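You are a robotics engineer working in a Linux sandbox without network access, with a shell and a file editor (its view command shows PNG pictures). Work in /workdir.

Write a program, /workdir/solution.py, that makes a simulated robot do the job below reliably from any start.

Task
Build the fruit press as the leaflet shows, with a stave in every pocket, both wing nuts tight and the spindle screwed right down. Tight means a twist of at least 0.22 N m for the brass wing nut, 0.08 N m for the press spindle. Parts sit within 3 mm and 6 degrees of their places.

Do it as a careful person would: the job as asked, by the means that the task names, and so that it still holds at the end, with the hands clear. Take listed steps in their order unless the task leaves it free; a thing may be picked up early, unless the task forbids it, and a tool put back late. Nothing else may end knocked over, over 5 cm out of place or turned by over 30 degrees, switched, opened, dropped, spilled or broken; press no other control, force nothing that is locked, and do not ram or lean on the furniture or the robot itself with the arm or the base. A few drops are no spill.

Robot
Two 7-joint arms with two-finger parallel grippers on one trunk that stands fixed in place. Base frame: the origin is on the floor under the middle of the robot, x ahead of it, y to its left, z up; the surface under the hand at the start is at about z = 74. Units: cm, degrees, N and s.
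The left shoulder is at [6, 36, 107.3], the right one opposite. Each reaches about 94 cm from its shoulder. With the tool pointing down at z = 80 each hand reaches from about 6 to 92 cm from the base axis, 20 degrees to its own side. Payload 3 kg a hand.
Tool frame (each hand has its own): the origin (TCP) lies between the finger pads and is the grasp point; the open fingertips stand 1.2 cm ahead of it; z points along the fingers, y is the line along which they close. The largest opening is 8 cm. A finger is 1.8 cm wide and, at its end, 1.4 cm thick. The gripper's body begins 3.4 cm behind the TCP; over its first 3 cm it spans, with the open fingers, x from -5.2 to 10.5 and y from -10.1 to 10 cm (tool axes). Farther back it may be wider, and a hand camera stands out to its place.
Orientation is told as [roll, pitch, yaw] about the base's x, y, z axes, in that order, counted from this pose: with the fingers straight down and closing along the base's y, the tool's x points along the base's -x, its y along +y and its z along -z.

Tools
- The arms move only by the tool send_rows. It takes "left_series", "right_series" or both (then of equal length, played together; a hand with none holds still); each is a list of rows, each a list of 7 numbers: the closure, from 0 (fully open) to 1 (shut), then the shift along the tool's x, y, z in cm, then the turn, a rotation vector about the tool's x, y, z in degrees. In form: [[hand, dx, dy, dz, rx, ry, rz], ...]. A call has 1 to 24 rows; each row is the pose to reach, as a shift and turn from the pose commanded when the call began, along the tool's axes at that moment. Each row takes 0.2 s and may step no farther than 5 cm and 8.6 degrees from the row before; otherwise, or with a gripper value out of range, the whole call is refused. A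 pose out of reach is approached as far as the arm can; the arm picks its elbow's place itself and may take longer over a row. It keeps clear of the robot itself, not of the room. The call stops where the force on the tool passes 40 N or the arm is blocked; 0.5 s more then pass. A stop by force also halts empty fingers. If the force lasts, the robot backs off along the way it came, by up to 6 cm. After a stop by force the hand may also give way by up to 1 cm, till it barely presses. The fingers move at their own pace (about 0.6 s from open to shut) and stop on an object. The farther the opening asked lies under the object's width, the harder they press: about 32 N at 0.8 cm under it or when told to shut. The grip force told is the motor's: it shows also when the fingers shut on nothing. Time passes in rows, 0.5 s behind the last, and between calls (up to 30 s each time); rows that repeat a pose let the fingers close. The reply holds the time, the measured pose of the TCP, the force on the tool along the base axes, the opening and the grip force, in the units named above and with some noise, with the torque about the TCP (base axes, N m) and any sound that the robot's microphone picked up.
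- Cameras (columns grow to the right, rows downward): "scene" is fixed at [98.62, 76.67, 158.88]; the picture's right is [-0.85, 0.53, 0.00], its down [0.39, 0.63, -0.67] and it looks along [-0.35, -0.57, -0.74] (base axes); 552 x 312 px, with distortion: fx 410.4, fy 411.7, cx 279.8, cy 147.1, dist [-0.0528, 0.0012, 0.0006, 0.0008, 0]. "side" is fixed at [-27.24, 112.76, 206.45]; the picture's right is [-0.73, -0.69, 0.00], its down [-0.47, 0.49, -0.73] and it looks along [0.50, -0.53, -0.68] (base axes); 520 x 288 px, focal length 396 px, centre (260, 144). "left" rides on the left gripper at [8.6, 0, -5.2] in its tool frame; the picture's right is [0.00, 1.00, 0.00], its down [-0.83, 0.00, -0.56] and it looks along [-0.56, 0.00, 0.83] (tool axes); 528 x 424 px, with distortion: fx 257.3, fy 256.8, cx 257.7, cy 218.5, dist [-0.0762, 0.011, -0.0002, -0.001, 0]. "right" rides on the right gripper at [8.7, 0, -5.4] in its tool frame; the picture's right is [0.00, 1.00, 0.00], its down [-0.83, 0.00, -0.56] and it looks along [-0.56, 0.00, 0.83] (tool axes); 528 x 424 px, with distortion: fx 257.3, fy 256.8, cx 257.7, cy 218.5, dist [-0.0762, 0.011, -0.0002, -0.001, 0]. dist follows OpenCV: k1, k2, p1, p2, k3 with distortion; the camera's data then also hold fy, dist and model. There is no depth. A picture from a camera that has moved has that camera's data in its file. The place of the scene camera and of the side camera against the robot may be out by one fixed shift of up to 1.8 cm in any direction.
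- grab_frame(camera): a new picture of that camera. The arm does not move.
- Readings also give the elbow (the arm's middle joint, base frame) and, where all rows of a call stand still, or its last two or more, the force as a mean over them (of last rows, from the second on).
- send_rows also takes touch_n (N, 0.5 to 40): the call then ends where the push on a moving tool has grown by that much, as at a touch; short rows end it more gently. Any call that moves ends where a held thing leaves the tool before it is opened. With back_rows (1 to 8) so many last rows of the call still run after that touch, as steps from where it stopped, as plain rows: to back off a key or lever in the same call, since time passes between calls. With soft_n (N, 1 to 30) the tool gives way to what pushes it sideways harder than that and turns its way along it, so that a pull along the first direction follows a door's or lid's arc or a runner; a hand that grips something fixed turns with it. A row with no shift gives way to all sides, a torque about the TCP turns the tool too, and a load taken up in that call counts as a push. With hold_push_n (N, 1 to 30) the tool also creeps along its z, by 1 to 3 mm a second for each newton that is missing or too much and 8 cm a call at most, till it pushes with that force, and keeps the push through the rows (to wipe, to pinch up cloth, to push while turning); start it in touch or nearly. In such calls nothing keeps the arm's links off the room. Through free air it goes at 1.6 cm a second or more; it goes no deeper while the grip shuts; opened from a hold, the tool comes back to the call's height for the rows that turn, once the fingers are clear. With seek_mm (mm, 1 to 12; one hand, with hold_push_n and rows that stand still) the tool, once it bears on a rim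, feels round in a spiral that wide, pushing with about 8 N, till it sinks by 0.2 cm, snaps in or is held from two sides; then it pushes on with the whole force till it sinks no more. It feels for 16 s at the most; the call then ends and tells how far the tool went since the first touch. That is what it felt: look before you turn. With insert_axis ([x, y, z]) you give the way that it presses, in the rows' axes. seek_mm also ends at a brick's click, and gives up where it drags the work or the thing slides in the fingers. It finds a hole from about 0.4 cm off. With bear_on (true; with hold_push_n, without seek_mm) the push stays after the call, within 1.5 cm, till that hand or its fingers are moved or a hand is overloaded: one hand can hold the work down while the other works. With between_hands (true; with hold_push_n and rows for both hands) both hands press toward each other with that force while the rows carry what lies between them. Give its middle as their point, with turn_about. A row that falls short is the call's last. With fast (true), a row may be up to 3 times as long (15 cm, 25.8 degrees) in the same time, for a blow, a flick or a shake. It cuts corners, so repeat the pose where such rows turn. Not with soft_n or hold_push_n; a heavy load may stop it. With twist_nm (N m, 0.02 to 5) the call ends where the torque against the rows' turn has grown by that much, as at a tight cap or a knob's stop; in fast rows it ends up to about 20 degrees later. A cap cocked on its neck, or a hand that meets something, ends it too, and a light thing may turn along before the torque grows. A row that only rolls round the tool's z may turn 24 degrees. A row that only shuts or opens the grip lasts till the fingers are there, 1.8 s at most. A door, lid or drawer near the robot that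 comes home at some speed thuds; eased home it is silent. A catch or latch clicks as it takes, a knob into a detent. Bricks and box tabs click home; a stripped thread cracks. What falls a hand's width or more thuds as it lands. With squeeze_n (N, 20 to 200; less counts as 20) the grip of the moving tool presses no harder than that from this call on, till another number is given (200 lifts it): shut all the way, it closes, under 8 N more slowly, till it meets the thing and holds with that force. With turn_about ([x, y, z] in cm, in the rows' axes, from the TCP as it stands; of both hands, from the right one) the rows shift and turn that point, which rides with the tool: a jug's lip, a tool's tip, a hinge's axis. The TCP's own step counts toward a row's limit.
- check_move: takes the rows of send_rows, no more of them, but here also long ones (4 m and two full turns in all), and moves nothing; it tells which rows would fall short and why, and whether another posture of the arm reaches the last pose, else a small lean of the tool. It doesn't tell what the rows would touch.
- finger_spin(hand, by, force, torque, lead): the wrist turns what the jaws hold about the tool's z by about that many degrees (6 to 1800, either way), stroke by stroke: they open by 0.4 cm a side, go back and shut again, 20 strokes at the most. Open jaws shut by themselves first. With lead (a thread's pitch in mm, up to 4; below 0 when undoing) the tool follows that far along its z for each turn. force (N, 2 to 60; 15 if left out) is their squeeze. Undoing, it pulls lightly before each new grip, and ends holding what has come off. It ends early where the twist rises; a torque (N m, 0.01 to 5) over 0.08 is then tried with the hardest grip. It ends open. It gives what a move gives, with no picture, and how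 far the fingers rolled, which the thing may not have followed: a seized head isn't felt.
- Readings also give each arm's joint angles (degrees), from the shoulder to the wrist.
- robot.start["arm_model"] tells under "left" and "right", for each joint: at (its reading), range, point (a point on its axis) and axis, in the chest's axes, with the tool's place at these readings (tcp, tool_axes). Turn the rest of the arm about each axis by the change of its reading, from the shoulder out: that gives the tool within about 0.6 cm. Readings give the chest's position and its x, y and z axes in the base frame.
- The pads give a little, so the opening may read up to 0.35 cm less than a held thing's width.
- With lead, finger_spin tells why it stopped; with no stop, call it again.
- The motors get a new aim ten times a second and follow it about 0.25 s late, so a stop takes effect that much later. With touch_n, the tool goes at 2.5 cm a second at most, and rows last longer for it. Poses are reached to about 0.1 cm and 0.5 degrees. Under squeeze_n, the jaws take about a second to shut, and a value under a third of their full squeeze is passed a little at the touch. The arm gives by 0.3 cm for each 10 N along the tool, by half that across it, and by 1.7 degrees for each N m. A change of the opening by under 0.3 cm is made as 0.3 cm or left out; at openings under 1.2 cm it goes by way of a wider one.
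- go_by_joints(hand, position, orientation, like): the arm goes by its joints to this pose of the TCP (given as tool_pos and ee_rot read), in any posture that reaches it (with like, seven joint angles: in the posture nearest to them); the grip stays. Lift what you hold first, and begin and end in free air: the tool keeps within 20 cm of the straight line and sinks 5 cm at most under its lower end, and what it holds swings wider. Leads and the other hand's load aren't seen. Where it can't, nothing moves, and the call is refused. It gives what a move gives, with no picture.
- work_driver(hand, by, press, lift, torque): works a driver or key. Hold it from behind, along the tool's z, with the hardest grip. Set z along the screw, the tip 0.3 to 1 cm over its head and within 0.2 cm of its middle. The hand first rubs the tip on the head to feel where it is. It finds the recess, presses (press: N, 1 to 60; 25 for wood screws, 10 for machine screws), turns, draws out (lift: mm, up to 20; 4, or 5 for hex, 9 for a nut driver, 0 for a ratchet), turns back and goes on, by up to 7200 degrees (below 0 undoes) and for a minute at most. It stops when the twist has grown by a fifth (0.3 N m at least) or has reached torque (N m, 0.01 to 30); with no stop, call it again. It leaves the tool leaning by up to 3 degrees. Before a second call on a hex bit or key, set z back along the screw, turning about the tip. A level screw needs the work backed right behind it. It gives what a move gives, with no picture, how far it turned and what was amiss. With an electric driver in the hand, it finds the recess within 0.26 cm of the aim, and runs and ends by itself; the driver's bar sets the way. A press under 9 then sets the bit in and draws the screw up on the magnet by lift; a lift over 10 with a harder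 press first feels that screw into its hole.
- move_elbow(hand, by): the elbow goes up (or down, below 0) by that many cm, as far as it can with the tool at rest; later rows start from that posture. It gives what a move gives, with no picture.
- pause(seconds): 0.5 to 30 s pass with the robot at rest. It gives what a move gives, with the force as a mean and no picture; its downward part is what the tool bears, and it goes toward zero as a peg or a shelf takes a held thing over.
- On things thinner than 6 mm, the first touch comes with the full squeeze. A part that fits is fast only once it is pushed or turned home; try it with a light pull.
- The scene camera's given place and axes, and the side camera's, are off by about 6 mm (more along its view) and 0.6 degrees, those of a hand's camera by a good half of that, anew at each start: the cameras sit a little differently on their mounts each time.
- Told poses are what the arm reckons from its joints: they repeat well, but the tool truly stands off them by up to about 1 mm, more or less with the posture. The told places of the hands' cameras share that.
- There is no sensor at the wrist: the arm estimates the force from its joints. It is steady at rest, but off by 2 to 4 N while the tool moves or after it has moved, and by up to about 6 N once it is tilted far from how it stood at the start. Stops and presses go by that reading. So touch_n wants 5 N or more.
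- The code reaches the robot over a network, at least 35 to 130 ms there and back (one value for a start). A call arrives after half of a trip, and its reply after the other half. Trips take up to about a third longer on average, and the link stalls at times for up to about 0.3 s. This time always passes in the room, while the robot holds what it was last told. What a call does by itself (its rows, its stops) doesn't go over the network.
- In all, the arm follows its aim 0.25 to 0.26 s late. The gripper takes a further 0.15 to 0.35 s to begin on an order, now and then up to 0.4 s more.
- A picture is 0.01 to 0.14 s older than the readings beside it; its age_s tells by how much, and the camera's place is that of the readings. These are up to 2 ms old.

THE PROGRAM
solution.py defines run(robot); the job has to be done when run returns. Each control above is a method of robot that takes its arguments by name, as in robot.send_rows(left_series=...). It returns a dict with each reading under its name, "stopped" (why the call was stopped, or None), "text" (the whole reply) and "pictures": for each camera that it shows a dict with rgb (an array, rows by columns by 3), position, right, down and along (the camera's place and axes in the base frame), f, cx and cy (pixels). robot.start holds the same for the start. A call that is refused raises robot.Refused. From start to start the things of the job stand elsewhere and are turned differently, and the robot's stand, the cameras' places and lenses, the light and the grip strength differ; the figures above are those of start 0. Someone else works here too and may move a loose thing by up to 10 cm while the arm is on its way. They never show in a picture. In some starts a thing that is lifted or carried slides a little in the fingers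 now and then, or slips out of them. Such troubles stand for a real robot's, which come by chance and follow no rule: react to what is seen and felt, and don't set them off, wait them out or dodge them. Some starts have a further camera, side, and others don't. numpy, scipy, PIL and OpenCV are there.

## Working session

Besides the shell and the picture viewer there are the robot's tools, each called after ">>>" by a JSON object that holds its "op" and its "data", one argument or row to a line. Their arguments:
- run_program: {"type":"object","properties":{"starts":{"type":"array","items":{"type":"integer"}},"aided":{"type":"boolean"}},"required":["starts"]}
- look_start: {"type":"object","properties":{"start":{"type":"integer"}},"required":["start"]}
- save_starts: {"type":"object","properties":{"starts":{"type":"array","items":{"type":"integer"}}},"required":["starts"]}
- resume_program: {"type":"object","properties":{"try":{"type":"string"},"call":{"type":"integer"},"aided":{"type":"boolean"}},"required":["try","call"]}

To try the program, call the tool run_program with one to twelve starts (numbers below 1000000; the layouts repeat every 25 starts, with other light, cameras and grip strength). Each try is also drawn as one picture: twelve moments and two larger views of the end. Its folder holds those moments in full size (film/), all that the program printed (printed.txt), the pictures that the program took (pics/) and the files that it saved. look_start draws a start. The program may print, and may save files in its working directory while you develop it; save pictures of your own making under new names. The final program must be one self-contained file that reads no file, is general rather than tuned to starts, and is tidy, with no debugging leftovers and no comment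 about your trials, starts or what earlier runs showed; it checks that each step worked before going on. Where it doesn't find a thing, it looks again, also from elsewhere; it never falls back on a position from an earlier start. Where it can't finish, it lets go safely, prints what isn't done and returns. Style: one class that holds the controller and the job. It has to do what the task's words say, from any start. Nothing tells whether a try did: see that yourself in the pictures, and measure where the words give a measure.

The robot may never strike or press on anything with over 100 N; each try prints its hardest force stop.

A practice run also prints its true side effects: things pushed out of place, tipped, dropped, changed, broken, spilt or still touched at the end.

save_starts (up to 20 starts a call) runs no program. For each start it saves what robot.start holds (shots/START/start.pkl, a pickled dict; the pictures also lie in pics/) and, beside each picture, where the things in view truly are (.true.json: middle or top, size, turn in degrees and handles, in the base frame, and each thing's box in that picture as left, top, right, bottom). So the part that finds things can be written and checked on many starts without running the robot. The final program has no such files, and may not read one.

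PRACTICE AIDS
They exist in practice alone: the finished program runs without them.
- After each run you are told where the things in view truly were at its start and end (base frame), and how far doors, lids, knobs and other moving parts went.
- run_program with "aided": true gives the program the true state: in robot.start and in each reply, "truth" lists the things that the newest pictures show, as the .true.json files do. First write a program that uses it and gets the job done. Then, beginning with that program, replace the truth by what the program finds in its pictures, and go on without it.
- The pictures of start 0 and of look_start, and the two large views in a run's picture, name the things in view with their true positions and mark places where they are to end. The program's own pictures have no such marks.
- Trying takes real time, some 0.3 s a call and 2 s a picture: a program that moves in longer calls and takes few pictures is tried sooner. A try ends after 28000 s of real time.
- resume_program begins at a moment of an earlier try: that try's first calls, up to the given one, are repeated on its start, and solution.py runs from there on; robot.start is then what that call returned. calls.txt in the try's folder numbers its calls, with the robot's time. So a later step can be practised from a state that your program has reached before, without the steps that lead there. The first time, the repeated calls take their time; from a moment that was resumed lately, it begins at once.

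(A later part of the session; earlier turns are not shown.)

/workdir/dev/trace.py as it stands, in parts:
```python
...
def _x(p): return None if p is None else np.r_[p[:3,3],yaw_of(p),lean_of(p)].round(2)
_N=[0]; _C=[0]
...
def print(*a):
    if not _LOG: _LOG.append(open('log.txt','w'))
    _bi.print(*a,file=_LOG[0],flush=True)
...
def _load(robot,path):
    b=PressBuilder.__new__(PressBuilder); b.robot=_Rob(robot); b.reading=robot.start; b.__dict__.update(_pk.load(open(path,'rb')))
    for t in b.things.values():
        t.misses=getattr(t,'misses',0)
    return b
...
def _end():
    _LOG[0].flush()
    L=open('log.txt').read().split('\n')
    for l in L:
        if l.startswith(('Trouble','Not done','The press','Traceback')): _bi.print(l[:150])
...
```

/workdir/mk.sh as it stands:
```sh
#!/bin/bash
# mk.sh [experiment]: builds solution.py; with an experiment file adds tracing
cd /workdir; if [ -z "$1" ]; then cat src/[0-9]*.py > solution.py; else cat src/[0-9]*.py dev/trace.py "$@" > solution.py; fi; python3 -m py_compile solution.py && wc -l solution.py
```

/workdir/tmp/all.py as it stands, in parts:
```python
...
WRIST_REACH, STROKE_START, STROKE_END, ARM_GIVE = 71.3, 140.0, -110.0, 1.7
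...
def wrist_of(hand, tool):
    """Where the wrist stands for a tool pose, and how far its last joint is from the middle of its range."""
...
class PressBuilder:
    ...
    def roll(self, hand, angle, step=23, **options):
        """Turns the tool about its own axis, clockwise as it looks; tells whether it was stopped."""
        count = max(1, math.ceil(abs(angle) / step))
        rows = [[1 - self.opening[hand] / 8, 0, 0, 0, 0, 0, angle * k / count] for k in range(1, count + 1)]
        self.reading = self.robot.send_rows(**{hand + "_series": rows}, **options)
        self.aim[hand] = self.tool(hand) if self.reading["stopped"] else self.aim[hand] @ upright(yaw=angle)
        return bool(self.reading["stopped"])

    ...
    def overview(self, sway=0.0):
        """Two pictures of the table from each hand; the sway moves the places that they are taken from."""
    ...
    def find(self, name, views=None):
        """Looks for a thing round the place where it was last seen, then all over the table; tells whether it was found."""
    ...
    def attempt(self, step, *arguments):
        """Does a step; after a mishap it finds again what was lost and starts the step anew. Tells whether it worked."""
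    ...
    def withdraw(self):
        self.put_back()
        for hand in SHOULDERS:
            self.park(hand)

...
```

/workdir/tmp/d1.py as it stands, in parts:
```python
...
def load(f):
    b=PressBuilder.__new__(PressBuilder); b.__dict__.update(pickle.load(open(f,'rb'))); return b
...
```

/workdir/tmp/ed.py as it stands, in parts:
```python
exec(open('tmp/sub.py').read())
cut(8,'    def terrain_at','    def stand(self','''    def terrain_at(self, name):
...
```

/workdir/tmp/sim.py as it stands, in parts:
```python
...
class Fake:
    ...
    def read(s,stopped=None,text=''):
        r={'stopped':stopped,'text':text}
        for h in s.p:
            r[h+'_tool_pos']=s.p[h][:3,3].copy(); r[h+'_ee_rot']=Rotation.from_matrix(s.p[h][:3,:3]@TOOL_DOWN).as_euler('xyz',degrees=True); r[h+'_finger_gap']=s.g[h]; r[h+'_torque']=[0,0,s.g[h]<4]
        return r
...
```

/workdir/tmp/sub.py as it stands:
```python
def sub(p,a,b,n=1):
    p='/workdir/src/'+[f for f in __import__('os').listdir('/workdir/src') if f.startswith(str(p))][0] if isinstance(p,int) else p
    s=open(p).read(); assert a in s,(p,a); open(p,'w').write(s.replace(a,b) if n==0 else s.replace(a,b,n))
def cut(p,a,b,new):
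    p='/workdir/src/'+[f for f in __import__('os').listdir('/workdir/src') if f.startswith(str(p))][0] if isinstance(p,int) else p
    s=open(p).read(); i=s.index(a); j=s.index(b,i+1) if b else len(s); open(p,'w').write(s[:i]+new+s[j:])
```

```bash
cd /workdir && cat src/5_*.py src/7_*.py src/9_*.py; cat dev/x11.py dev/x4.py dev/trace.py
```

```text
class PressBuilder:
    """Moves the arms, keeps track of the things on the table and does the job.

    A step that finds that something went wrong raises RuntimeError; it is then tried again from a new look.
    """

    def __init__(self, robot):
        self.robot, self.reading = robot, robot.start
        self.aim = {hand: self.tool(hand) for hand in SHOULDERS}
        self.opening = {hand: 8.0 for hand in SHOULDERS}
        self.lens = {hand: SimpleNamespace(place=transform(inverse(self.tool(hand)), robot.start["pictures"][hand]["position"]),
                                           mount=np.zeros(6), calibrated=False, table_hue=None) for hand in SHOULDERS}
        self.things = {}
        self.load = None
        self.front = self.sides = self.first_views = None

    # ------------------------------------------------------------ arms

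    def tool(self, hand):
        axes = Rotation.from_euler("xyz", self.reading[hand + "_ee_rot"], degrees=True).as_matrix()
        return frame(self.reading[hand + "_tool_pos"], axes @ TOOL_DOWN)

    def gap(self, hand):
        return self.reading[hand + "_finger_gap"]

    def send(self, hand, steps, **options):
        """One call of rows, given as poses in the frame of the present aim; returns why it stopped."""
        rows = [[1 - self.opening[hand] / 8, *step[:3, 3].tolist(), *rotvec(step).tolist()] for step in steps]
        self.reading = self.robot.send_rows(**{hand + "_series": rows}, **options)
        return self.reading["stopped"] or ("out of reach" if "out of reach" in self.reading["text"] else None)

    def follow(self, hand, poses, free=True, **options):
        """Takes the tool through closely spaced poses; returns why it stopped early, or None.

        In free air half of the error that remains is taken into the aim, so that the next move makes up for it.
        """
        while poses:
            start = self.aim[hand]
            steps = [inverse(start) @ pose for pose in poses[:24]]
            count = next((k for k, step in enumerate(steps) if np.linalg.norm(rotvec(step)) > 100), len(steps))
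            stopped = self.send(hand, steps[:count], **options)
            reached, poses = poses[count - 1], poses[count:]
            if not stopped:
                self.aim[hand] = between(reached, self.tool(hand), 0.5) if free else reached
            elif "touch_n" in options and apart(start, reached) < 0.2:
                self.aim[hand] = raised(reached, self.tool(hand)[2, 3] - reached[2, 3])
            else:
                self.aim[hand] = self.tool(hand)
            self.check_load(hand)
            if stopped:
                return stopped
        return None

    def check_load(self, hand):
        """Notices when the load has left the fingers; it is then to be looked for below the hand."""
        if self.load and self.load.hand == hand and (self.gap(hand) < 0.15 or "left the tool" in self.reading["text"]):
            thing, last = self.things[self.load.name], self.tool(hand) @ self.load.hold
            thing.pose = upright(*(last - thing.pose)[:2, 3]) @ thing.pose
            self.load, self.opening[hand] = None, 8.0
            self.lose(thing.name, f"the {thing.name} slipped out of the fingers")

    def path(self, hand, start, end, step=4.4):
        """Poses from start to end along a straight line, turning the way round that the wrist allows."""
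        def wrist_yaw(pose):
            natural = bearing(pose[:3, 3] - SHOULDERS[hand]) + WRIST_MIDDLE[hand] + wrist_of(hand, pose)[1]
            return natural + wrapped(yaw_of(pose) - natural)
        first, last = wrist_yaw(start), wrist_yaw(end)
        level = [frame(pose[:3, 3], rotation(-UP * yaw) @ pose[:3, :3]) for pose, yaw in ((start, first), (end, last))]
        turn = math.hypot(last - first, np.linalg.norm(rotvec(level[1] @ inverse(level[0]))))
        count = max(1, math.ceil(np.linalg.norm(end[:3, 3] - start[:3, 3]) / step), math.ceil(turn / 7))
        return [nudged(between(*level, share), np.r_[0, 0, 0, UP * (first + share * (last - first))])
                for share in np.arange(1, count + 1) / count]

    def move(self, hand, pose, step=4.4, **options):
        return self.follow(hand, self.path(hand, self.aim[hand], pose, step), **options)

    def settle(self, hand, pose, lever=0.0, within=0.045):
        """Goes to a nearby pose and corrects till a point that far ahead of the TCP is where it should be."""
        for _ in range(4):
            if self.move(hand, pose):
                raise RuntimeError("the hand was stopped on its way")
            miss = transform(self.tool(hand), UP * lever) - transform(pose, UP * lever)
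            if np.linalg.norm(miss[:2]) < within:
                break

    def lower(self, hand, pose, force=8, step=0.25):
        """Goes straight down towards the pose till it touches; returns how far above it the tool stands."""
        self.move(hand, pose, step, free=False, touch_n=force)
        return self.tool(hand)[2, 3] - pose[2, 3]

    def roll(self, hand, angle, step=23, **options):
        """Turns the tool about its own axis, clockwise as it looks; tells whether it was stopped."""
        count = max(1, math.ceil(abs(angle) / step))
        rows = [[1 - self.opening[hand] / 8, 0, 0, 0, 0, 0, angle * k / count] for k in range(1, count + 1)]
        self.reading = self.robot.send_rows(**{hand + "_series": rows}, **options)
        self.aim[hand] = self.tool(hand) if self.reading["stopped"] else self.aim[hand] @ upright(yaw=angle)
        return bool(self.reading["stopped"])

    def grip(self, hand, opening):
        self.opening[hand] = min(opening, 8.0)
        self.send(hand, [np.eye(4)])
        return self.gap(hand)

    def clearances(self, hand, tool, heights):
        """How far each point of the hand and its load is above a map of heights."""
        points = arm_points(hand, tool, max(self.opening[hand], self.gap(hand)))
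        if self.load and self.load.hand == hand:
            points = np.vstack([points, transform(tool @ self.load.hold, SOLIDS[self.things[self.load.name].kind][::7])])
        return points[:, 2] - np.maximum(heights[cells(points)], TABLE)

    def headroom(self, hand, tool, terrain):
        return self.clearances(hand, tool, terrain.wide).min()

    def travel(self, hand, goal):
        """Up, across above everything on the way, and down to the goal."""
        self.park("left" if hand == "right" else "right")
        self.go(hand, goal)

    def go(self, hand, goal):
        terrain = self.terrain()
        for _ in range(3):
            start = self.aim[hand]
            way = [start] + self.path(hand, start, goal)
            for _ in range(2):
                needed = max(pose[2, 3] + 2.0 - self.headroom(hand, pose, terrain) for pose in way)
                way = [within_reach(hand, raised(pose, max(0.0, needed - pose[2, 3]))) for pose in way]
            across = [pose for a, b in zip(way, way[1:]) for pose in self.path(hand, a, b, 4.6)]
            poses = self.path(hand, start, way[0]) + way[:1] + across + way[-1:] + self.path(hand, way[-1], goal)
            stopped = self.follow(hand, poses)
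            if not stopped:
                return
            if stopped != "out of reach":
                break
        raise RuntimeError(f"the {hand} hand was stopped on its way: {stopped}")

    def swivel(self, hand):
        """How far the upper arm has rolled; as that grows, the shoulder runs out of range."""
        return abs(self.reading[hand + "_joint angles"][2])

    def park(self, hand):
        """Takes a hand out of the way, and there brings its elbow back up."""
        rest = tool_at((40, SHOULDERS[hand][1] * 1.35, 103), 0)
        if apart(self.aim[hand], rest) > 1:
            self.go(hand, rest)
        if self.swivel(hand) > 25:
            with contextlib.suppress(self.robot.Refused):
                self.reading = self.robot.go_by_joints(hand=hand, position=rest[:3, 3].tolist(), orientation=[0, 0, 0], like=ELBOW_UP)
                self.aim[hand] = self.tool(hand) if self.reading["stopped"] else rest
                self.check_load(hand)

    # ------------------------------------------------------------ handling

    def plan(self, name, goals, grasps=None, pose=None, terrain=None):
        """The easiest way to take a thing from its pose to one of the goals, or None."""
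        thing, terrain = self.things[name], terrain or self.terrain(name)
        pose = thing.pose if pose is None else pose
        picks = [(grasp.cost + awkwardness(hand, pose @ grasp.tool, grasp.opening, terrain), hand, grasp)
                 for hand in SHOULDERS for grasp in grasps or grasps_of(thing.kind)]
        best = SimpleNamespace(cost=math.inf)
        for cost, hand, grasp in sorted(picks, key=lambda pick: pick[0]):
            if cost >= best.cost:
                break
            for goal in goals:
                total = cost + awkwardness(hand, goal @ grasp.tool, grasp.width + 0.7, terrain)
                if total < best.cost:
                    best = SimpleNamespace(cost=total, hand=hand, grasp=grasp, goal=goal)
        return best if best.cost < math.inf else None

    def takeable(self, name, terrain):
        thing = self.things[name]
        return any(awkwardness(hand, thing.pose @ grasp.tool, grasp.opening, terrain) < math.inf
                   for grasp in grasps_of(thing.kind) for hand in SHOULDERS)

    def take(self, name, plan):
        """Looks at the thing from just above its grasp, grips it and, unless it sits on its thread, lifts it."""
        thing, hand, grasp = self.things[name], plan.hand, plan.grasp
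        self.opening[hand] = 8.0
        planned = thing.pose @ grasp.tool
        self.travel(hand, raised(planned, 6.5))
        self.confirm("rack" if thing.carrier == "rack" else name, self.look(hand))
        tool = thing.pose @ grasp.tool
        if apart(tool, planned) > 2.5 or np.linalg.norm(rotvec(inverse(planned) @ tool)) > 25:
            raise RuntimeError(f"the {name} does not lie as it did")
        self.grip(hand, grasp.opening)
        if self.move(hand, raised(tool, 3), 1.8) or self.lower(hand, tool, 10, 0.5) > 0.3:
            self.move(hand, raised(tool, 7))
            grasp.cost, thing.misses = grasp.cost + 2, thing.misses + 1
            raise RuntimeError(f"the hand met something above the {name}")
        self.settle(hand, tool, within=0.07)
        if abs(self.grip(hand, 0) - grasp.width + 0.1) > 0.35:
            self.grip(hand, grasp.opening)
            self.move(hand, raised(tool, 7))
            thing.misses += 1
            self.lose(name, f"the fingers missed the {name}")
        hold = inverse(self.tool(hand)) @ thing.pose
        hold[1, 3] = inverse(grasp.tool)[1, 3]
        carrier, thing.carrier = thing.carrier, None
        self.load = SimpleNamespace(name=name, hand=hand, hold=hold, grasp=grasp)
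        if carrier != "pan":
            self.move(hand, raised(tool, HUB_BOTTOM + 0.8 if carrier == "block" else 3), 0.8)
        if carrier in (None, "block"):
            self.carry_clear(hand, 9 if carrier else 0)

    def carry_clear(self, hand, off_block):
        """Carries a load low, and round what is in the way, inward from the table's edge and that far off the spindle's block.

        Should it slip later, it then neither falls to the floor nor knocks the block over.
        """
        start, terrain, ways = self.aim[hand], self.terrain(), []
        for lift, aside, inward in itertools.product((0, 2.7), range(-15, 16, 3), range(0, 16, 2)):
            lifted, corner, end = (frame(shift) @ start for shift in ((0, 0, lift), (0, aside, lift), (inward, aside, lift)))
            if end[0, 3] > self.front + 10 and apart(end, self.things["block"].pose) >= off_block:
                onward = apart(end, self.things["pan"].pose) * bool(off_block)
                ways.append((6 * lift + abs(aside) + 0.7 * (inward + onward), lift, lifted, corner, end))
        for _, lift, lifted, corner, end in sorted(ways, key=lambda way: way[0]):
            if apart(end, start) < 1:
                return
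            along, inward = self.path(hand, lifted, corner, 1.0), self.path(hand, corner, end, 1.0)
            if (all(slack(hand, pose) > 0 and self.clearances(hand, pose, terrain.slim).min() > 0.3 for pose in along + inward)
                    and all(self.headroom(hand, pose, terrain) > 0.6 + lift for pose in inward)):
                self.follow(hand, [lifted] + along + inward)
                return

    def let_go(self, rise=4.0):
        """Opens the fingers a little and takes the hand straight up."""
        load, self.load = self.load, None
        self.things[load.name].pose = self.tool(load.hand) @ load.hold
        self.grip(load.hand, self.gap(load.hand) + 0.8)
        self.move(load.hand, raised(self.aim[load.hand], rise), 1.5)

    def free_spots(self, name, terrain):
        """Poses on the table with room for a thing, the handiest first."""
        thing = self.things[name]
        rest = resting(thing.kind, thing.pose)
        points = transform(rest, SOLIDS[thing.kind])[:, :2]
        middle = (points.min(0) + points.max(0)) / 2
        radius = np.linalg.norm(points - middle, axis=1).max()
        spots = np.array([(x, y) for x in np.arange(self.front + radius + 2, 88, 4.0)
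                          for y in np.arange(self.sides[0] + radius, self.sides[1] - radius, 4.0)])
        room = terrain.distance[cells(spots)] - radius
        stretch = np.hypot(spots[:, 0] - SHOULDERS["left"][0], abs(spots[:, 1]) - SHOULDERS["left"][1])
        cost = (4 * np.maximum(8 - room, 0) + 4 * np.maximum(stretch - 70, 0) + 3 * np.maximum(self.front + 12 - spots[:, 0], 0)
                + np.linalg.norm(spots - middle, axis=1))
        turns = range(0, 360 if lean_of(rest) > 30 else max(1, SYMMETRY.get(thing.kind, 360)), 45)
        return [upright(*spots[k], 0, turn) @ upright(*-middle) @ rest
                for k in np.argsort(cost) if room[k] > 1.5 and stretch[k] < 78 for turn in turns]

    def set_down(self, goal):
        """Puts the load on the table."""
        hand = self.load.hand
        self.travel(hand, raised(goal @ inverse(self.load.hold), 2.0))
        self.lower(hand, raised(goal @ inverse(self.load.hold), -0.8), 6)
        name = self.load.name
        self.let_go()
        self.things[name].pose = goal

    def put_back(self):
        """Puts the load where it was taken from; it has to be found anew after that."""
        if self.load:
            thing = self.things[self.load.name]
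            self.set_down(thing.pose)
            thing.lost = True

    def fetch(self, name, goals, grasps=None):
        """Takes a thing so that it can be brought to one of the goals, and returns that goal.

        Where no such hold can be had, it first moves the thing to a better place.
        """
        if self.load and self.load.name == name and (self.load.grasp.fits or not grasps):
            terrain, release = self.terrain(), inverse(self.load.hold)
            costs = [awkwardness(self.load.hand, goal @ release, self.load.grasp.width + 0.7, terrain) for goal in goals]
            if min(costs) < math.inf:
                return goals[np.argmin(costs)]
        self.put_back()
        if self.things[name].lost:
            raise RuntimeError(f"the {name} has to be found first")
        if not self.things[name].carrier and not self.takeable(name, self.terrain(name)):
            self.drag_clear(name)
        plan = self.plan(name, goals, grasps)
        if plan is None and self.bring_near(name, goals, grasps):
            plan = self.plan(name, goals, grasps)
        if plan is None:
            self.lose(name, f"the {name} can't be reached")
        self.take(name, plan)
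        return plan.goal

    def bring_near(self, name, goals, grasps, later=None):
        """Moves a thing to where it can be taken to a goal, with the table as it is or will be later; tells whether it could."""
        now, choices = self.terrain(name), []
        for count, spot in enumerate(self.free_spots(name, later or now)[:800] if self.takeable(name, now) else ()):
            onward = self.plan(name, goals or [spot], grasps, spot, later or now)
            plan = onward and self.plan(name, [spot], terrain=now)
            if plan:
                choices.append((plan.cost + onward.cost + count / 60, count, plan))
            if choices and count > choices[0][1] + 40:
                break
        if choices:
            plan = min(choices)[2]
            self.take(name, plan)
            self.set_down(plan.goal)
        return bool(choices)

    def presses(self, name, terrain):
        """The ways to set shut fingers on top of a thing, as pairs of hand and pose, the easiest first."""
        thing, presses = self.things[name], []
        points = transform(thing.pose, SOLIDS[thing.kind])
        for k, z in enumerate({"stave": (STAVE / 2, 1.2, STAVE - 1.2), "spindle": (HANDLE - 1,)}.get(thing.kind, (1,))):
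            spot = transform(thing.pose, UP * z)
            spot[2] = points[np.linalg.norm(points[:, :2] - spot[:2], axis=1) < 1.2, 2].max(initial=0)
            for hand, yaw, pitch in itertools.product(SHOULDERS, range(0, 360, 15), (0, 20, 35, -15)):
                tool = tool_at(spot + UP * (heading(abs(pitch)) @ (1.2, 0.9, 0)), yaw, pitch)
                presses.append((min(k, 1) + abs(pitch) / 15 + awkwardness(hand, tool, 0.0, terrain), hand, tool))
        return [press[1:] for press in sorted(presses, key=lambda press: press[0]) if press[0] < math.inf]

    def plan_drag(self, name):
        """A hand, its pose on top of a thing, and a free shift to where the thing can be taken; or None."""
        thing, terrain = self.things[name], self.terrain(name)
        points, presses = transform(thing.pose, SOLIDS[thing.kind]), self.presses(name, terrain)

        def clashes(shift):
            x, y, z = (points + shift).T
            return ((terrain.slim[cells(points + shift)] > z + 0.3) | (x < self.front + 1) | (y < self.sides[0]) | (y > self.sides[1])).sum()

        best, choice = math.inf, None
        for length, angle in itertools.product(range(4, 26, 3), range(0, 360, 15)):
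            way = np.arange(length + 1)[:, None] * heading(angle)
            if length / 3 >= best or max(map(clashes, way)) > clashes(way[0]):
                continue
            plans = [self.plan(name, [pose], pose=pose, terrain=terrain) for pose in (frame(shift) @ thing.pose for shift in way[[-3, -1]])]
            cost = length / 3 + max(plan.cost if plan else math.inf for plan in plans)
            for hand, tool in presses if cost < best else ():
                if all(awkwardness(hand, frame(shift) @ tool, 0.0, terrain) < math.inf for shift in way):
                    best, choice = cost, (hand, tool, way[-1])
                    break
        return choice

    def drag_clear(self, name):
        """Drags a thing that no grasp reaches out into the open."""
        plan = self.plan_drag(name)
        if plan is None:
            self.lose(name, f"the {name} is boxed in")
        hand, tool, shift = plan
        self.travel(hand, raised(tool, 1.5))
        self.grip(hand, 0)
        if self.lower(hand, raised(tool, -0.7), 6, 0.1) < 1.4:
            self.move(hand, frame(shift) @ self.aim[hand], 0.6, free=False, hold_push_n=8)
            self.shift(name, frame((self.tool(hand) - tool)[:3, 3] * (1, 1, 0)) @ self.things[name].pose)
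        self.aim[hand] = self.tool(hand)
        self.move(hand, raised(self.aim[hand], 4), 1.5)
        self.grip(hand, 8)
        if not self.inspect(name, 3):
            self.lose(name, f"the {name} did not follow the fingers")

    def present(self, base, seat, height, aside=(0, 0, 0)):
        """Brings the load above its seat in the base's frame, and measures both the load and the base from there.

        A camera that looks nearly level sees too little of the pan to measure it.
        """
        hand, pose = self.load.hand, self.things[base].pose
        above, stands = raised(pose @ seat @ inverse(self.load.hold), height), []
        outward, level = heading(yaw_of(above) + 180), above[2, :3] @ CAMERA_AXIS > -0.4
        for side in (1, -1, 0) if base == "pan" and not level else ():
            tool = frame(side * pose[:3, :3] @ aside) @ above
            beyond = (transform(tool, CAMERA) - pose[:3, 3]) @ outward
            stands.append(frame(outward * max(0.0, 7 - beyond)) @ tool)
        self.travel(hand, next((tool for tool in stands if slack(hand, tool) > 0.5), above))
        view = self.look(hand)
        if not self.measure_load(view):
            raise RuntimeError(f"the {self.load.name} is not seen in the fingers")
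        if base != "pan" or not level:
            self.confirm(base, view)

    def insert(self, goal, depth, force):
        """Lowers the load into a close fit of that depth; tells whether it went in, and draws it back if not.

        A load that meets the rim too early hangs that much lower in the fingers than was thought.
        """
        load, tool = self.load, goal @ inverse(self.load.hold)
        self.travel(load.hand, raised(tool, depth + 2.2))
        self.settle(load.hand, raised(tool, depth + 1.0), load.hold[2, 3])
        left = self.lower(load.hand, raised(tool, -0.3), force) - 0.3
        kind = self.things[load.name].kind
        if left <= (0.3 if kind == "hoop" else min(0.8, depth / 2)):
            return True
        if kind == "stave" and 0.25 < left - depth < 1.5:
            load.hold = inverse(tool) @ raised(goal, depth - left)
        self.move(load.hand, raised(self.aim[load.hand], max(0.0, depth - left) + 1.0), 0.5, free=False)
        return False


    def attempt(self, step, *arguments):
        """Does a step; after a mishap it finds again what was lost and starts the step anew. Tells whether it worked."""
        for tries in range(9):
            try:
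                for hand in SHOULDERS:
                    if self.swivel(hand) > 75:
                        self.park(hand)
                if tries % 4 == 3:
                    self.put_back()
                for name in [name for name, thing in self.things.items() if thing.lost and tries]:
                    self.find(name)
                step(*arguments)
                return True
            except (RuntimeError, self.robot.Refused) as trouble:
                print(f"Trouble: {trouble}.")
        return False

    def withdraw(self):
        self.put_back()
        for hand in SHOULDERS:
            self.park(hand)

    def build(self):
        ready = all(self.attempt(step) for step in (self.survey, self.prepare_pan, self.lay_out))
        undone = list(SEATS)
        while ready and undone and self.attempt(self.fasten if self.things[undone[0]].kind in THREADS else self.fit_part, undone[0]):
            print(f"The {undone.pop(0)} is in place.")
        self.attempt(self.withdraw)
        print(f"Not done: {', '.join(undone)}." if undone else "The press is built.")


def run(robot):
    PressBuilder(robot).build()
def run(robot):
    try:
        b=_load(robot,'/workdir/runs/048_start71/state_fastensecondnut.pkl'); _N[0]=200
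        b.find('spindle',b.overview()); print(_x(b.things['spindle'].pose))
        def ct(s,name,place):
            h=s.load.hand
            for a in (0,10,20,30,45,60):
                if a: s.roll(h,a,15,hold_push_n=5,twist_nm=0.6)
                s.aim[h]=s.tool(h); s.send(h,[np.eye(4)]*2); z=s.aim[h]
                r=s.move(h,raised(z,1.0),0.1,free=False,touch_n=9); print('PULL after',a,bool(r),_st(s,h))
                if r: break
                s.lower(h,raised(z,-.3),6)
            raise KeyboardInterrupt
        PressBuilder.catch_thread=ct
        b.attempt(b.fasten,'spindle'); b.withdraw()
    except BaseException: print(_tb.format_exc())
    _end()
def run(robot):
    try: PressBuilder(_Rob(robot)).build()
    except Exception: print(_tb.format_exc())
    _end()

# ======== dev only: tracing
import pickle as _pk, time as _time, traceback as _tb
np.set_printoptions(precision=2,suppress=True,linewidth=170)
def _x(p): return None if p is None else np.r_[p[:3,3],yaw_of(p),lean_of(p)].round(2)
_N=[0]; _C=[0]
import builtins as _bi
_LOG=[]
def print(*a):
    if not _LOG: _LOG.append(open('log.txt','w'))
    _bi.print(*a,file=_LOG[0],flush=True)
class _Rob:
    def __init__(s,r): s._r=r; s.start=r.start; s.Refused=r.Refused; s.pic=None; s.truth=None; s.drop=None; s.last=r.start
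    def __getattr__(s,n):
        f=getattr(s._r,n)
        def g(**k):
            if n=='send_rows' and s.drop is not None:
                key=[x for x in k if x.endswith('_series')][0]; rows=k[key]
                if rows[0][0]==1 and any(abs(v)>1e-6 for v in rows[-1][1:4]):
                    if len(rows)>s.drop:
                        w=s.last[key.replace('series','finger_gap')]
                        k[key]=[[1-(w+.5)/8 if i>=s.drop-1 else 1]+r[1:] for i,r in enumerate(rows[:s.drop+2])]; s.drop=None
                        f(**k); o=f(**{key:[[1,0,0,0,0,0,0]]}); _C[0]+=2; print('   INJECTED DROP')
                        o['stopped']='x'; o['text']='the held thing left the tool'; s.last=o; return o
                    s.drop-=len(rows)
            o=f(**k); _C[0]+=1; s.last=o
            if n=='grab_frame': s.pic=o['pictures'][k['camera']]; s.truth=o.get('truth')
            ex=[x for x in o['text'].split('\n') if not x.startswith(('left_','right_','clock','chest','left joints','right joints','stops so far'))]
            if n not in('grab_frame','check_move') and ex and not('touch_n' in k and len(ex)==1 and 'as much as was asked' in ex[0]): print('      !!',_C[0],n,[e[:260] for e in ex])
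            return o
        return g
def _wrap(name,fmt):
    f=getattr(PressBuilder,name,None)
    if f is None: return
    def g(s,*a,**k):
        r=f(s,*a,**k); print(fmt(s,r,*a,**k)); return r
    setattr(PressBuilder,name,g)
_look=PressBuilder.look
def _lk(s,hand):
    v=_look(s,hand); _N[0]+=1
    _pk.dump({'pic':s.robot.pic,'read':{k:x for k,x in s.reading.items() if k!='pictures'},'truth':s.robot.truth,'mount':s.lens[hand].mount,'place':s.lens[hand].place,'hue':s.lens[hand].table_hue,'things':s.things,'load':s.load,'front':s.front},open(f'v{_N[0]:03d}_{hand}.pkl','wb'))
    return v
PressBuilder.look=_lk
_fit=fit
def fit(*a,**k):
    r=_fit(*a,**k); print(f'     v{_N[0]} fit share {r[1]:.2f} moved',r[0][:3,3]-a[2][:3,3],rotvec(r[0]@inverse(a[2])),'' if r[2] is None else r[2]); return r
def _st(s,h): l=s.reading; return f"c{_C[0]} t{l['clock']} {h[0]} {_x(s.tool(h))} F{l.get(h+'_mean force',l[h+'_contact_force'])} M{l[h+'_torque']} gap {l[h+'_finger_gap']}"
_wrap('lower',lambda s,r,h,p,*a,**k:f"    lower left {r:.2f} err {s.tool(h)[:2,3]-p[:2,3]} {rotvec(s.tool(h)@inverse(p))} "+_st(s,h)+(' stop' if s.reading['stopped'] else ''))
_wrap('take',lambda s,r,n,p:f"  took {n} cost {p.cost:.1f} at {_x(s.things[n].pose)} "+_st(s,p.hand))
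_wrap('measure_load',lambda s,r,v:f"    hold {s.load.hold[:3,3]} {rotvec(s.load.hold@frame(axes=TOOL_DOWN))}")
_wrap('fit_pan',lambda s,r,*a:f"    pan {r} {_x(s.things['pan'].pose)}")
def _save(b,tag): _pk.dump({k:v for k,v in b.__dict__.items() if k not in('robot','reading')},open(f'state_{tag}.pkl','wb')); print('== STATE',tag,'after call',_C[0])
def _truth(b,w=''):
    for t in b.robot.grab_frame(camera='scene').get('truth') or []:
        if w in t['name']: print('   T',t['name'],t['centre'],t['yaw'],t['tilt'],t['foot_top_z'])
def _load(robot,path):
    b=PressBuilder.__new__(PressBuilder); b.robot=_Rob(robot); b.reading=robot.start; b.__dict__.update(_pk.load(open(path,'rb')))
    for t in b.things.values():
        t.misses=getattr(t,'misses',0)
    return b
_wrap('roll',lambda s,r,h,a,*x,**k:f"    roll {a:.0f} -> {wrist_of(h,s.tool(h))[1]:.0f} "+_st(s,h)+(' STOP' if r else ''))
_att=PressBuilder.attempt
def _attempt(s,step,*a):
    print('=====',step.__name__,a,'c',_C[0],'t',s.reading['clock'],'v',_N[0])
    r=_att(s,step,*a); _save(s,step.__name__+''.join(a).replace(' ','')); return r
PressBuilder.attempt=_attempt
def _end():
    _LOG[0].flush()
    L=open('log.txt').read().split('\n')
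    for l in L:
        if l.startswith(('Trouble','Not done','The press','Traceback')): _bi.print(l[:150])
_tw=PressBuilder.try_twist
def _twist(s,h):
    g=s.grip; R=[]
    def gg(hh,o): R.extend([s.reading[h+'_torque'][2],s.tool(h)]); return g(hh,o)
    s.grip=gg; r=_tw(s,h); del s.grip
    print(f"    twist {r:.2f} drop {R[0]-s.reading[h+'_torque'][2]:.2f} spring {rotvec(inverse(R[1])@s.tool(h))[2]/1.7:.2f}"); return r
PressBuilder.try_twist=_twist
_wrap('shown_at',lambda s,r,n,h,v:f"    shown_at {n} {r[1]:.2f} colour {colour_share(v,s.things[n].kind,r[0],s.cover(h,n)):.2f}")
_wrap('plan_drag',lambda s,r,n:f"  DRAG {n} at {_x(s.things[n].pose)} "+(f"{r[0]} {_x(r[1])} {r[2]}" if r else 'NONE'))
_gr=PressBuilder.grip
def _grip(s,h,o):
    r=_gr(s,h,o)
    if o==0: print(f"    grip {r}")
    return r
PressBuilder.grip=_grip
```

```bash
cd /workdir && diff tmp/src_049/8_job.py src/8_job.py; ls tmp/src_049; grep -n "THREADS\b" -A4 src/2_*.py | head -20; grep -n "STROKE" src/*.py | head
```

```text
121c121
<         """The table as it will be at a part's turn, with the parts before it in the press and the spindle in its block."""
---
>         """The table as it will be at a part's turn, with the parts before it in the press."""
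123,126c123
<         things = self.known(name, *before) + [SimpleNamespace(kind=self.things[part].kind, pose=self.seats(part)[0]) for part in before]
<         if name != "spindle" and lean_of(self.things["spindle"].pose) > 45:
<             things += [SimpleNamespace(kind="spindle", pose=pose) for pose in self.block_seats(HUB_BOTTOM)[:12:2]]
<         return terrain_of(things)
---
>         return terrain_of(self.known(name, *before) + [SimpleNamespace(kind=self.things[part].kind, pose=self.seats(part)[0]) for part in before])
128,129c125,128
<     def block_seats(self, depth):
<         return [self.things["block"].pose @ upright(z=BLOCK_TOP - depth, yaw=yaw) for yaw in range(0, 360, 15)]
---
>     def spindle_seats(self, base, depth):
>         """The spindle's poses that deep in its block, or in the beam's nut on the pan."""
>         top = BLOCK_TOP if base == "block" else POST_SHOULDER + BUSH_TOP
>         return [self.things[base].pose @ upright(z=top - depth, yaw=yaw) for yaw in range(0, 360, 15)]
132c131
<         """While there is still room, moves each part that the growing press would box in, and stands the spindle up."""
---
>         """While there is still room, moves each part that the growing press would box in."""
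136,137c135,137
<             plan = self.plan(name, self.seats(name), fitting_grasps(thing.kind), terrain=later)
<             if plan or thing.kind not in THREADS and self.takeable(name, later):
---
>             lying = name == "spindle" and lean_of(thing.pose) > 45
>             goals, grasps = (self.spindle_seats("pan", SPINDLE_FOOT), None) if lying else (self.seats(name), fitting_grasps(thing.kind))
>             if self.plan(name, goals, grasps, terrain=later) or (lying or thing.kind not in THREADS) and self.takeable(name, later):
139,142c139,142
<             if name != "spindle":
<                 self.bring_near(name, self.seats(name), fitting_grasps(thing.kind), later)
<             elif self.takeable(name, self.terrain(name)):
<                 self.stand_spindle(later)
---
>             if name == "spindle" and not lying:
>                 self.turn_in_block(later)
>             else:
>                 self.bring_near(name, goals, grasps, later)
162,173c162,167
<     def stand_spindle(self, later):
<         """Stands the spindle in its block so that it can later be taken by its top."""
<         def handy(rest, shifts):
<             return all(self.plan("spindle", self.seats("spindle"), fitting_grasps("spindle"), frame(shift) @ rest, later) for shift in shifts)
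< 
<         seats, pushed = list(zip(self.block_seats(2.0), self.block_seats(HUB_BOTTOM))), [0.8 * heading(angle) for angle in range(0, 360, 90)]
<         goals = [goal for goal, rest in seats if handy(rest, pushed)]
<         if not self.plan("spindle", goals):
<             goals = [goal for goal, rest in seats if handy(rest, [0 * UP])]
<         self.stand("spindle", "block", goals, 2.0, HUB_BOTTOM)
<         if not self.inspect("spindle", 2):
<             self.lose("spindle", "the spindle does not stand in its block")
---
>     def turn_in_block(self, later):
>         """Sets the standing spindle into its block anew, turned so that it can later be taken by its top."""
>         goals = [goal for goal, rest in zip(self.spindle_seats("block", SPINDLE_FOOT), self.spindle_seats("block", HUB_BOTTOM))
>                  if self.plan("spindle", self.seats("spindle"), fitting_grasps("spindle"), rest, later)]
>         if self.plan("spindle", goals):
>             self.stand("spindle", "block", goals, SPINDLE_FOOT, HUB_BOTTOM)
237c231,233
<             self.stand_spindle(self.terrain(name))
---
>             if not self.load and not self.inspect("pan"):
>                 self.lose("pan", "the pan is not where it was seen")
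>             self.stand(name, "pan", self.spindle_seats("pan", SPINDLE_FOOT), SPINDLE_FOOT, THREAD_DEPTH)
243c239
<         """Sets a threaded part on its mate and turns it under a light push till it has caught; returns the hand."""
---
>         """Sets a threaded part on its mate, unless it stands there already, and gets its thread to catch; returns the hand."""
248,250c244,249
<         if seated and self.has_caught(name, thing.pose):
<             return hand
<         seat = start @ upright(yaw=140 - wrist_of(hand, pan.pose @ start @ inverse(self.load.hold))[1])
---
>         if seated:
>             place = upright(*(pan.pose @ start)[:2, 3], thing.pose[2, 3], yaw_of(thing.pose))
>             self.move(hand, place @ inverse(self.load.hold), 0.15, free=False)
>             if self.catch_thread(name, place):
>                 return hand
>         seat = start @ upright(yaw=STROKE_START - wrist_of(hand, pan.pose @ start @ inverse(self.load.hold))[1])
253,257c252,253
<             if self.insert(pan.pose @ seat @ upright(0.12 * x, 0.12 * y), depth, 6):
<                 self.roll(hand, 250, 15, hold_push_n=5)
<                 self.aim[hand] = self.tool(hand)
<                 if self.has_caught(name, pan.pose @ start):
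<                     return hand
---
>             if self.insert(pan.pose @ seat @ upright(0.12 * x, 0.12 * y), depth, 6) and self.catch_thread(name, pan.pose @ start):
>                 return hand
260,261c256,257
<     def has_caught(self, name, place):
<         """Pulls lightly at a threaded part: if it holds, it is noted at that place, and if not, it is lifted off."""
---
>     def catch_thread(self, name, place):
>         """Turns a threaded part under a light push and pulls at it: if it holds, it is noted at that place, and if not, it is lifted off."""
262a259,261
>         self.roll(hand, wrist_of(hand, self.aim[hand])[1] - STROKE_START)
>         self.roll(hand, STROKE_START - STROKE_END, 15, hold_push_n=5, twist_nm=0.6)
>         self.aim[hand] = self.tool(hand)
1_geometry.py
2_shapes.py
3_vision.py
4_room.py
5_arms.py
6_eyes.py
7_handling.py
8_job.py
9_main.py
22:THREADS = {"nut": SimpleNamespace(depth=0.8, home=POST_SHOULDER + BEAM_TOP, pitch=0.125, rise=0.0, twist=0.45),
23-           "spindle": SimpleNamespace(depth=THREAD_DEPTH, home=POST_SHOULDER + BUSH_TOP - HUB_BOTTOM, pitch=0.175, rise=2.4, twist=0.25)}
24-
25-# Where each part is set down in the pan's frame, in the leaflet's order; threaded parts are screwed on from there.
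26-SEATS = {name: [pose @ upright(yaw=yaw) for yaw in range(0, 360, period)] for name, (pose, period) in {
src/4_room.py:6:WRIST_REACH, STROKE_START, STROKE_END, ARM_GIVE = 71.3, 140.0, -110.0, 1.7
src/8_job.py:249:        seat = start @ upright(yaw=STROKE_START - wrist_of(hand, pan.pose @ start @ inverse(self.load.hold))[1])
src/8_job.py:259:        self.roll(hand, wrist_of(hand, self.aim[hand])[1] - STROKE_START)
src/8_job.py:260:        self.roll(hand, STROKE_START - STROKE_END, 15, hold_push_n=5, twist_nm=0.6)
src/8_job.py:283:            stroke = 20 + (wrist_of(hand, thing.pose @ grasp.tool)[1] - STROKE_END - 20) % 180
src/8_job.py:287:            self.roll(hand, wrist_of(hand, self.aim[hand])[1] - STROKE_END - stroke)
src/8_job.py:291:            sunk = thread.pitch * (stroke + STROKE_END - wrist_of(hand, self.tool(hand))[1]) / 360
```

```bash
cd /workdir && cat src/4_*.py; sed -n 1,45p src/2_*.py
```

```text
# ---------------------------------------------------------------- room for the hands

SHOULDERS = {"left": np.array([6.0, 36.0, 107.3]), "right": np.array([6.0, -36.0, 107.3])}
WRIST_MIDDLE, WRIST_RANGE = {"left": -45.0, "right": 45.0}, 152.0
WRIST_REACH, STROKE_START, STROKE_END, ARM_GIVE = 71.3, 140.0, -110.0, 1.7
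ELBOW_UP = [-20, -27, 0, 150, 0, 55, -20]
MAP_CORNER, MAP_CELL, MAP_SHAPE = np.array([10.0, -95.0]), 0.2, (600, 950)
HAND = np.vstack([box_points((-2, -10.1, -5), (2, 10.1, -3.4), 0.55), box_points((-3.2, -10.1, -10), (3.2, 10.1, -5), 0.8),
                  box_points((-5.2, -3, -8), (-3.2, 3, -4.2), 0.7), box_points((3, -2.3, -9), (8.5, 2.3, -5), 0.7),
                  box_points((8.5, -2.3, -8), (10.6, 2.3, -4), 0.6), box_points((-4, -9.5, -16), (4, 9.5, -10), 0.8),
                  tube_points(4.8, 4.8, -26, -10, spacing=0.8)])


SEARCH = ((0, 0), (0, 0), (1, 0), (-1, 0), (0, 1), (0, -1), (1, 1), (-1, -1), (1, -1), (-1, 1), (2, 0), (-2, 0), (0, 2), (0, -2))


def cells(points):
    index = np.rint((points[..., :2] - MAP_CORNER) / MAP_CELL).astype(int)
    return index[..., 0].clip(0, MAP_SHAPE[0] - 1), index[..., 1].clip(0, MAP_SHAPE[1] - 1)


def terrain_of(things):
    """Maps of the table: the things' heights with a slim and with a wide margin, and the distance to the nearest."""
    height = np.zeros(MAP_SHAPE, np.float32)
    for thing in things:
        points = transform(thing.pose, SOLIDS[thing.kind])
        np.maximum.at(height, cells(points), points[:, 2])
    slim, wide = (cv2.dilate(height, cv2.getStructuringElement(cv2.MORPH_ELLIPSE, (n, n))) for n in (3, 15))
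    return SimpleNamespace(slim=np.maximum(slim, TABLE), wide=wide, costs={},
                           distance=cv2.distanceTransform(np.uint8(slim == 0), cv2.DIST_L2, 5) * MAP_CELL)


def wrist_of(hand, tool):
    """Where the wrist stands for a tool pose, and how far its last joint is from the middle of its range."""
    along = tool[:3, 2]
    flange = tool[:3, 3] - 20.7 * along
    outward = flange - SHOULDERS[hand]
    outward = unit(outward - along * (outward @ along))
    roll = math.degrees(math.atan2(np.cross(outward, tool[:3, 0]) @ along, -outward @ tool[:3, 0]))
    return flange - 8.8 * outward, wrapped(roll - WRIST_MIDDLE[hand])


def slack(hand, tool):
    """How much farther the arm could stretch at a tool pose; below 0 where it can't take the pose."""
    wrist, roll = wrist_of(hand, tool)
    stretch = np.linalg.norm(wrist - SHOULDERS[hand])
    return WRIST_REACH - stretch if abs(roll) < WRIST_RANGE and stretch > 24 else -99.0


def within_reach(hand, tool):
    """The tool pose, drawn in towards the shoulder as far as the arm needs it to be."""
    stretch = wrist_of(hand, tool)[0] - SHOULDERS[hand]
    return frame(-stretch * (1, 1, 0) * max(0.0, 1 - WRIST_REACH / np.linalg.norm(stretch))) @ tool


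@functools.cache
def hand_points(gap):
    finger = np.vstack([box_points(low, high, 0.45) for low, high in finger_boxes(gap)])
    return np.vstack([finger, finger * (1, -1, 1), HAND])


def arm_points(hand, tool, gap):
    """Points on the fingers, the hand and the underside of the wrist and forearm, which is less certain as the tool leans."""
    wrist = wrist_of(hand, tool)[0]
    forearm = unit(unit(SHOULDERS[hand] - wrist) + (0, SHOULDERS[hand][1] / 300, 0.36))
    along, across = (grid.reshape(-1, 1) for grid in np.meshgrid(np.arange(-4, 21.0), np.arange(-12, 13.0)))
    depth = 5.2 + np.linalg.norm(tool[:2, 2]) * abs(across) / 6 + np.minimum(along, 0) / 2
    underside = wrist + along * forearm + across * unit(np.cross(tool[:3, 2], forearm)) - depth * UP
    return np.vstack([transform(tool, hand_points(round(gap, 1))), underside])


def awkwardness(hand, tool, gap, terrain):
    """A cost for putting the hand there from above: high when stretched or close to things, infinite when it can't."""
    key = hand, gap, np.rint(100 * tool).astype(np.int32).tobytes()
    if key not in terrain.costs:
        terrain.costs[key] = effort(hand, tool, gap, terrain)
    return terrain.costs[key]


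def effort(hand, tool, gap, terrain):
    spare = slack(hand, tool)
    if spare < 0 or tool[2, 2] > -0.6:
        return math.inf
    points = arm_points(hand, tool, gap)
    at = cells(points)
    if (points[:, 2] - terrain.slim[at]).min() < 0.12:
        return math.inf
    near = (points[:, 2] - terrain.wide[at] < 0.6).sum()
    outward = tool[:3, 2] @ heading(bearing(tool[:3, 3] - SHOULDERS[hand])) if spare > 15 else 0.0
    across = -tool[1, 3] * np.sign(SHOULDERS[hand][1])
    return (0.25 * max(0.0, 4 - spare) + 0.4 * math.log1p(near) + 0.5 * (wrist_of(hand, tool)[1] / WRIST_RANGE) ** 2
            + 4 * max(0.0, outward - 0.45) + max(0.0, across - 5) / 8)


def fitting_grasps(kind):
    """The holds that a part can be put into the press with."""
    return [grasp for grasp in grasps_of(kind) if grasp.fits]


@functools.cache
def grasps_of(kind):
    """The ways to hold a part: the tool's pose in its frame, the width held, the opening to come with, a cost, and whether the
    part can be put into the press with it. A threaded part is put in with the tool along its axis, for the wrist to turn it."""
    def leaning(position, yaws, pitches, width, opening, cost=0.0, fits=True, lying=np.eye(4)):
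        return [SimpleNamespace(tool=inverse(lying) @ tool_at(position, yaw, pitch), width=width, opening=opening,
                                cost=cost + abs(pitch) / 15, fits=fits) for yaw in yaws for pitch in pitches]
    around, both = range(0, 360, 15), (0, 180)
    if kind == "pan":
        return leaning((0, 0, PAN_RIM + 0.05), range(15, 360, 30), (0, 10, 20, 30, -10, -20), 3.2, 3.2)
    if kind == "drain":
        fingertips = [grasp for yaw in around for grasp in leaning(0.9 * heading(yaw) + 2.75 * UP, (yaw,), (14, 18, 22, 26), 3.56, 5.6, 3, False)]
        return leaning((0, 0, 2.1), around, (0, 12, 22, 30, 36, -12), 3.56, 5.6) + fingertips
    if kind == "plate":
        return leaning((0, 0, 4.9), around, (0, 12, 22, 32, 42, 48, -12), 2.4, 4.8)
    if kind == "hoop":
        lugs = [grasp for side in (1, -1) for yaw in both for pitch, x, z in ((0, 7.6, 1.5), (12, 7.7, 1.5), (22, 7.85, 1.6), (32, 8.0, 1.65), (-12, 7.7, 1.5))
                for grasp in leaning((side * x, 0, z), (yaw,), (pitch,), 2.0, 3.8, 0.0 if (side > 0) == (yaw == 0) else 1.5)]
        return lugs + [grasp for angle in around if abs(wrapped(angle, 180)) >= 30
                       for grasp in leaning(5.62 * heading(angle) + 1.64 * UP, (angle + 90, angle - 90), (0, 15, 30), 1.55, 3.6, 1.0, False)]
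    if kind == "beam":
        return leaning((0, 0, 1.7), both, (0, 12, 22, 32, 42, -12), 3.2, 5.4)
    if kind == "stave":
        grasps = leaning((0, 0, STAVE - 0.3), both, (0,), 0.9, 3.4)
        for lying, width in STAVE_LYING:
            for x, pitch in ((3.4, 40), (3.5, 55), (3.7, 70), (3.9, 88), (3, 20), (3, 0), (0, 0), (0, -12), (0, 25)):
                for higher in (0, 0.25):
                    height = 0.14 + higher + heading(pitch) @ (1.2, 0.9, 0)
                    grasps += leaning((x, 0, height), (0,), (pitch,), width, width + 1.5, 4 * higher - pitch / 15, False, lying)
        return grasps
    if kind == "nut":
        fallen = [grasp for yaw, pitch, y, z in ((-90, 46, -0.6, 1.63), (-90, 20, -0.2, 1.58), (-90, 0, -0.4, 1.35), (90, 0, -0.4, 1.35), (90, -26, -0.2, 1.62))
                  for lying in NUT_LYING for higher in (0, 0.3) for grasp in leaning((0, y, z + higher), (yaw,), (pitch,), 3.4, 4.8, 3 + 4 * higher, False, lying)]
        return (leaning((0, 0, NUT_GRIP), both, (0,), 1.7, 3.2) + leaning((0, 0, NUT_GRIP), (20, -20, 160, 200), (0,), 1.7, 3.4, 0.8)
                + leaning((0, 0, 2.1), (90, -90), (0,), 3.4, 4.8, 1.5) + leaning((0, 0, 2.1), (90, -90), (15, 30, -15), 3.4, 4.8, 1.5, False) + fallen)
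    if kind == "spindle":
        grasps = leaning((0, 0, SPINDLE_GRIP), both, (0,), 2.4, 4.6) + leaning((0, 2.1, 1.63), (-90,), (40,), 2.4, 4.4, -2, False, SPINDLE_LYING)
        for yaw, pitch, y in ((90, 0, 1.9), (90, 15, 2.1), (90, 30, 2.25), (-90, 0, 1.9), (-90, -12, 2.15)):
            for shift, width in ((0, 2.4), (1.5, 1.3)):
                grasps += leaning((0, y + shift, 1.63), (yaw,), (pitch,), width, width + 1.4, (1.7 + shift) / 2, False, SPINDLE_LYING)
        return grasps + [grasp for x in (2.7, -2.7) for grasp in leaning((x, 0, 1.62), both, (0,), 1.2, 2.6, 2.5, False, SPINDLE_LYING)]
    raise KeyError(kind)



# ---------------------------------------------------------------- the parts

POST, POST_SHOULDER, POST_TIP = 11.0, 13.2, 15.4
PAN_FLOOR, PAN_RIM, POCKET_RADIUS = 3.0, 4.6, 5.25
STAVE, RACK_FLOOR, RACK_TOP = 9.0, 0.5, 2.3
DRAIN_TOP, PLATE_TOP, HOOP_TOP, BEAM_TOP, BUSH_TOP = 2.6, 5.35, 1.7, 1.4, 2.4
NUT_TOP, BLOCK_TOP = 1.12, 4.87
THREAD_START, THREAD_DEPTH, HUB_BOTTOM, HANDLE, SPINDLE_TOP, HUB_RADIUS = 2.0, 3.1, 4.3, 6.3, 7.0, 1.19
HOOP_LIP, NUT_GRIP, SPINDLE_GRIP, SPINDLE_FOOT = 1.4, 1.45, 6.5, 2.3
POCKETS = [upright(*POCKET_RADIUS * heading(15 + 30 * k)[:2], PAN_FLOOR, 105 + 30 * k) for k in range(12)]
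SLOTS = [upright(5.4 * (i - 1.5), 5.0 * (j - 1), RACK_FLOOR) for j in range(3) for i in range(4)]
SPINDLE_LYING = frame((0, HANDLE, HUB_RADIUS), rotation((90, 0, 0)))
NUT_LYING = [frame(UP * height, rotation((lean, 0, 0))) @ upright(z=-1) for height, lean in ((0.8, 97), (0.68, 122))]
STAVE_FLIPS = [upright(z=STAVE / 2) @ frame(axes=rotation(turn)) @ upright(z=-STAVE / 2) for turn in np.vstack([np.zeros(3), 180 * np.eye(3)])]
# The eight ways in which a stave lies along x with its middle over the origin, and how wide it is then.
STAVE_LYING = [(frame(UP * half, rotation((0, end, 0)) @ rotation(UP * (roll + turn))) @ upright(z=-STAVE / 2), width)
               for roll, half, width in ((90, 0.45, 2.2), (0, 1.1, 0.9)) for turn in (0, 180) for end in (90, -90)]

# How deep a threaded part goes before its thread meets, its height when home, its pitch, how far the fingers must rise to pass
# over it, and the twist (N m) to leave it with.
THREADS = {"nut": SimpleNamespace(depth=0.8, home=POST_SHOULDER + BEAM_TOP, pitch=0.125, rise=0.0, twist=0.45),
           "spindle": SimpleNamespace(depth=THREAD_DEPTH, home=POST_SHOULDER + BUSH_TOP - HUB_BOTTOM, pitch=0.175, rise=2.4, twist=0.25)}

# Where each part is set down in the pan's frame, in the leaflet's order; threaded parts are screwed on from there.
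SEATS = {name: [pose @ upright(yaw=yaw) for yaw in range(0, 360, period)] for name, (pose, period) in {
    "drain": (upright(z=PAN_FLOOR), 15),
    **{f"stave {k + 1}": (POCKETS[(k + 6) % 12], 180) for k in range(12)},
    "hoop": (upright(z=PAN_FLOOR + STAVE - HOOP_LIP, yaw=90), 180),
    "plate": (upright(z=PAN_FLOOR + DRAIN_TOP), 15),
    "beam": (upright(z=POST_SHOULDER), 180),
    "first nut": (upright(POST, 0, POST_TIP - 0.05), 30),
    "second nut": (upright(-POST, 0, POST_TIP - 0.05), 30),
    "spindle": (upright(z=POST_SHOULDER + BUSH_TOP - THREAD_DEPTH), 30),
}.items()}


# An edge is a row of nine numbers: a point, its tangent, and the normal along which the colour fades.

def line(start, end, normal, count, trim=0.2):
    start, end = np.array(start, float), np.array(end, float)
    points = start + np.linspace(trim, 1 - trim, count)[:, None] * (end - start)
    return np.c_[points, np.tile(unit(end - start), (count, 1)), np.tile(normal, (count, 1))]
```

```bash
cd /workdir && python3 - <<'E'
exec(open('tmp/sub.py').read())
sub(8,'''        """Turns a threaded part under a light push and pulls at it: if it holds, it is noted at that place, and if not, it is lifted off."""
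        hand, kind = self.load.hand, self.things[name].kind
        self.roll(hand, wrist_of(hand, self.aim[hand])[1] - STROKE_START)
        self.roll(hand, STROKE_START - STROKE_END, 15, hold_push_n=5, twist_nm=0.6)
''','''        """Turns a threaded part under a light push and pulls at it: if it holds, it is noted at that place, and if not, it is lifted off."""
        hand, kind = self.load.hand, self.things[name].kind
        self.roll(hand, max(10.0, wrist_of(hand, self.aim[hand])[1] - STROKE_END), 15, hold_push_n=5, twist_nm=0.6)
''')
E
cat > dev/x12.py <<'E'
def run(robot):
    try:
        b=_load(robot,'/workdir/runs/048_start71/state_fastensecondnut.pkl'); _N[0]=200
        b.find('spindle',b.overview()); print(_x(b.things['spindle'].pose), _x(b.things['pan'].pose))
        print(b.attempt(b.fasten,'spindle')); b.withdraw()
    except BaseException: print(_tb.format_exc())
    _end()
E
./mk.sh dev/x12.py
```

```text
1954 solution.py
```

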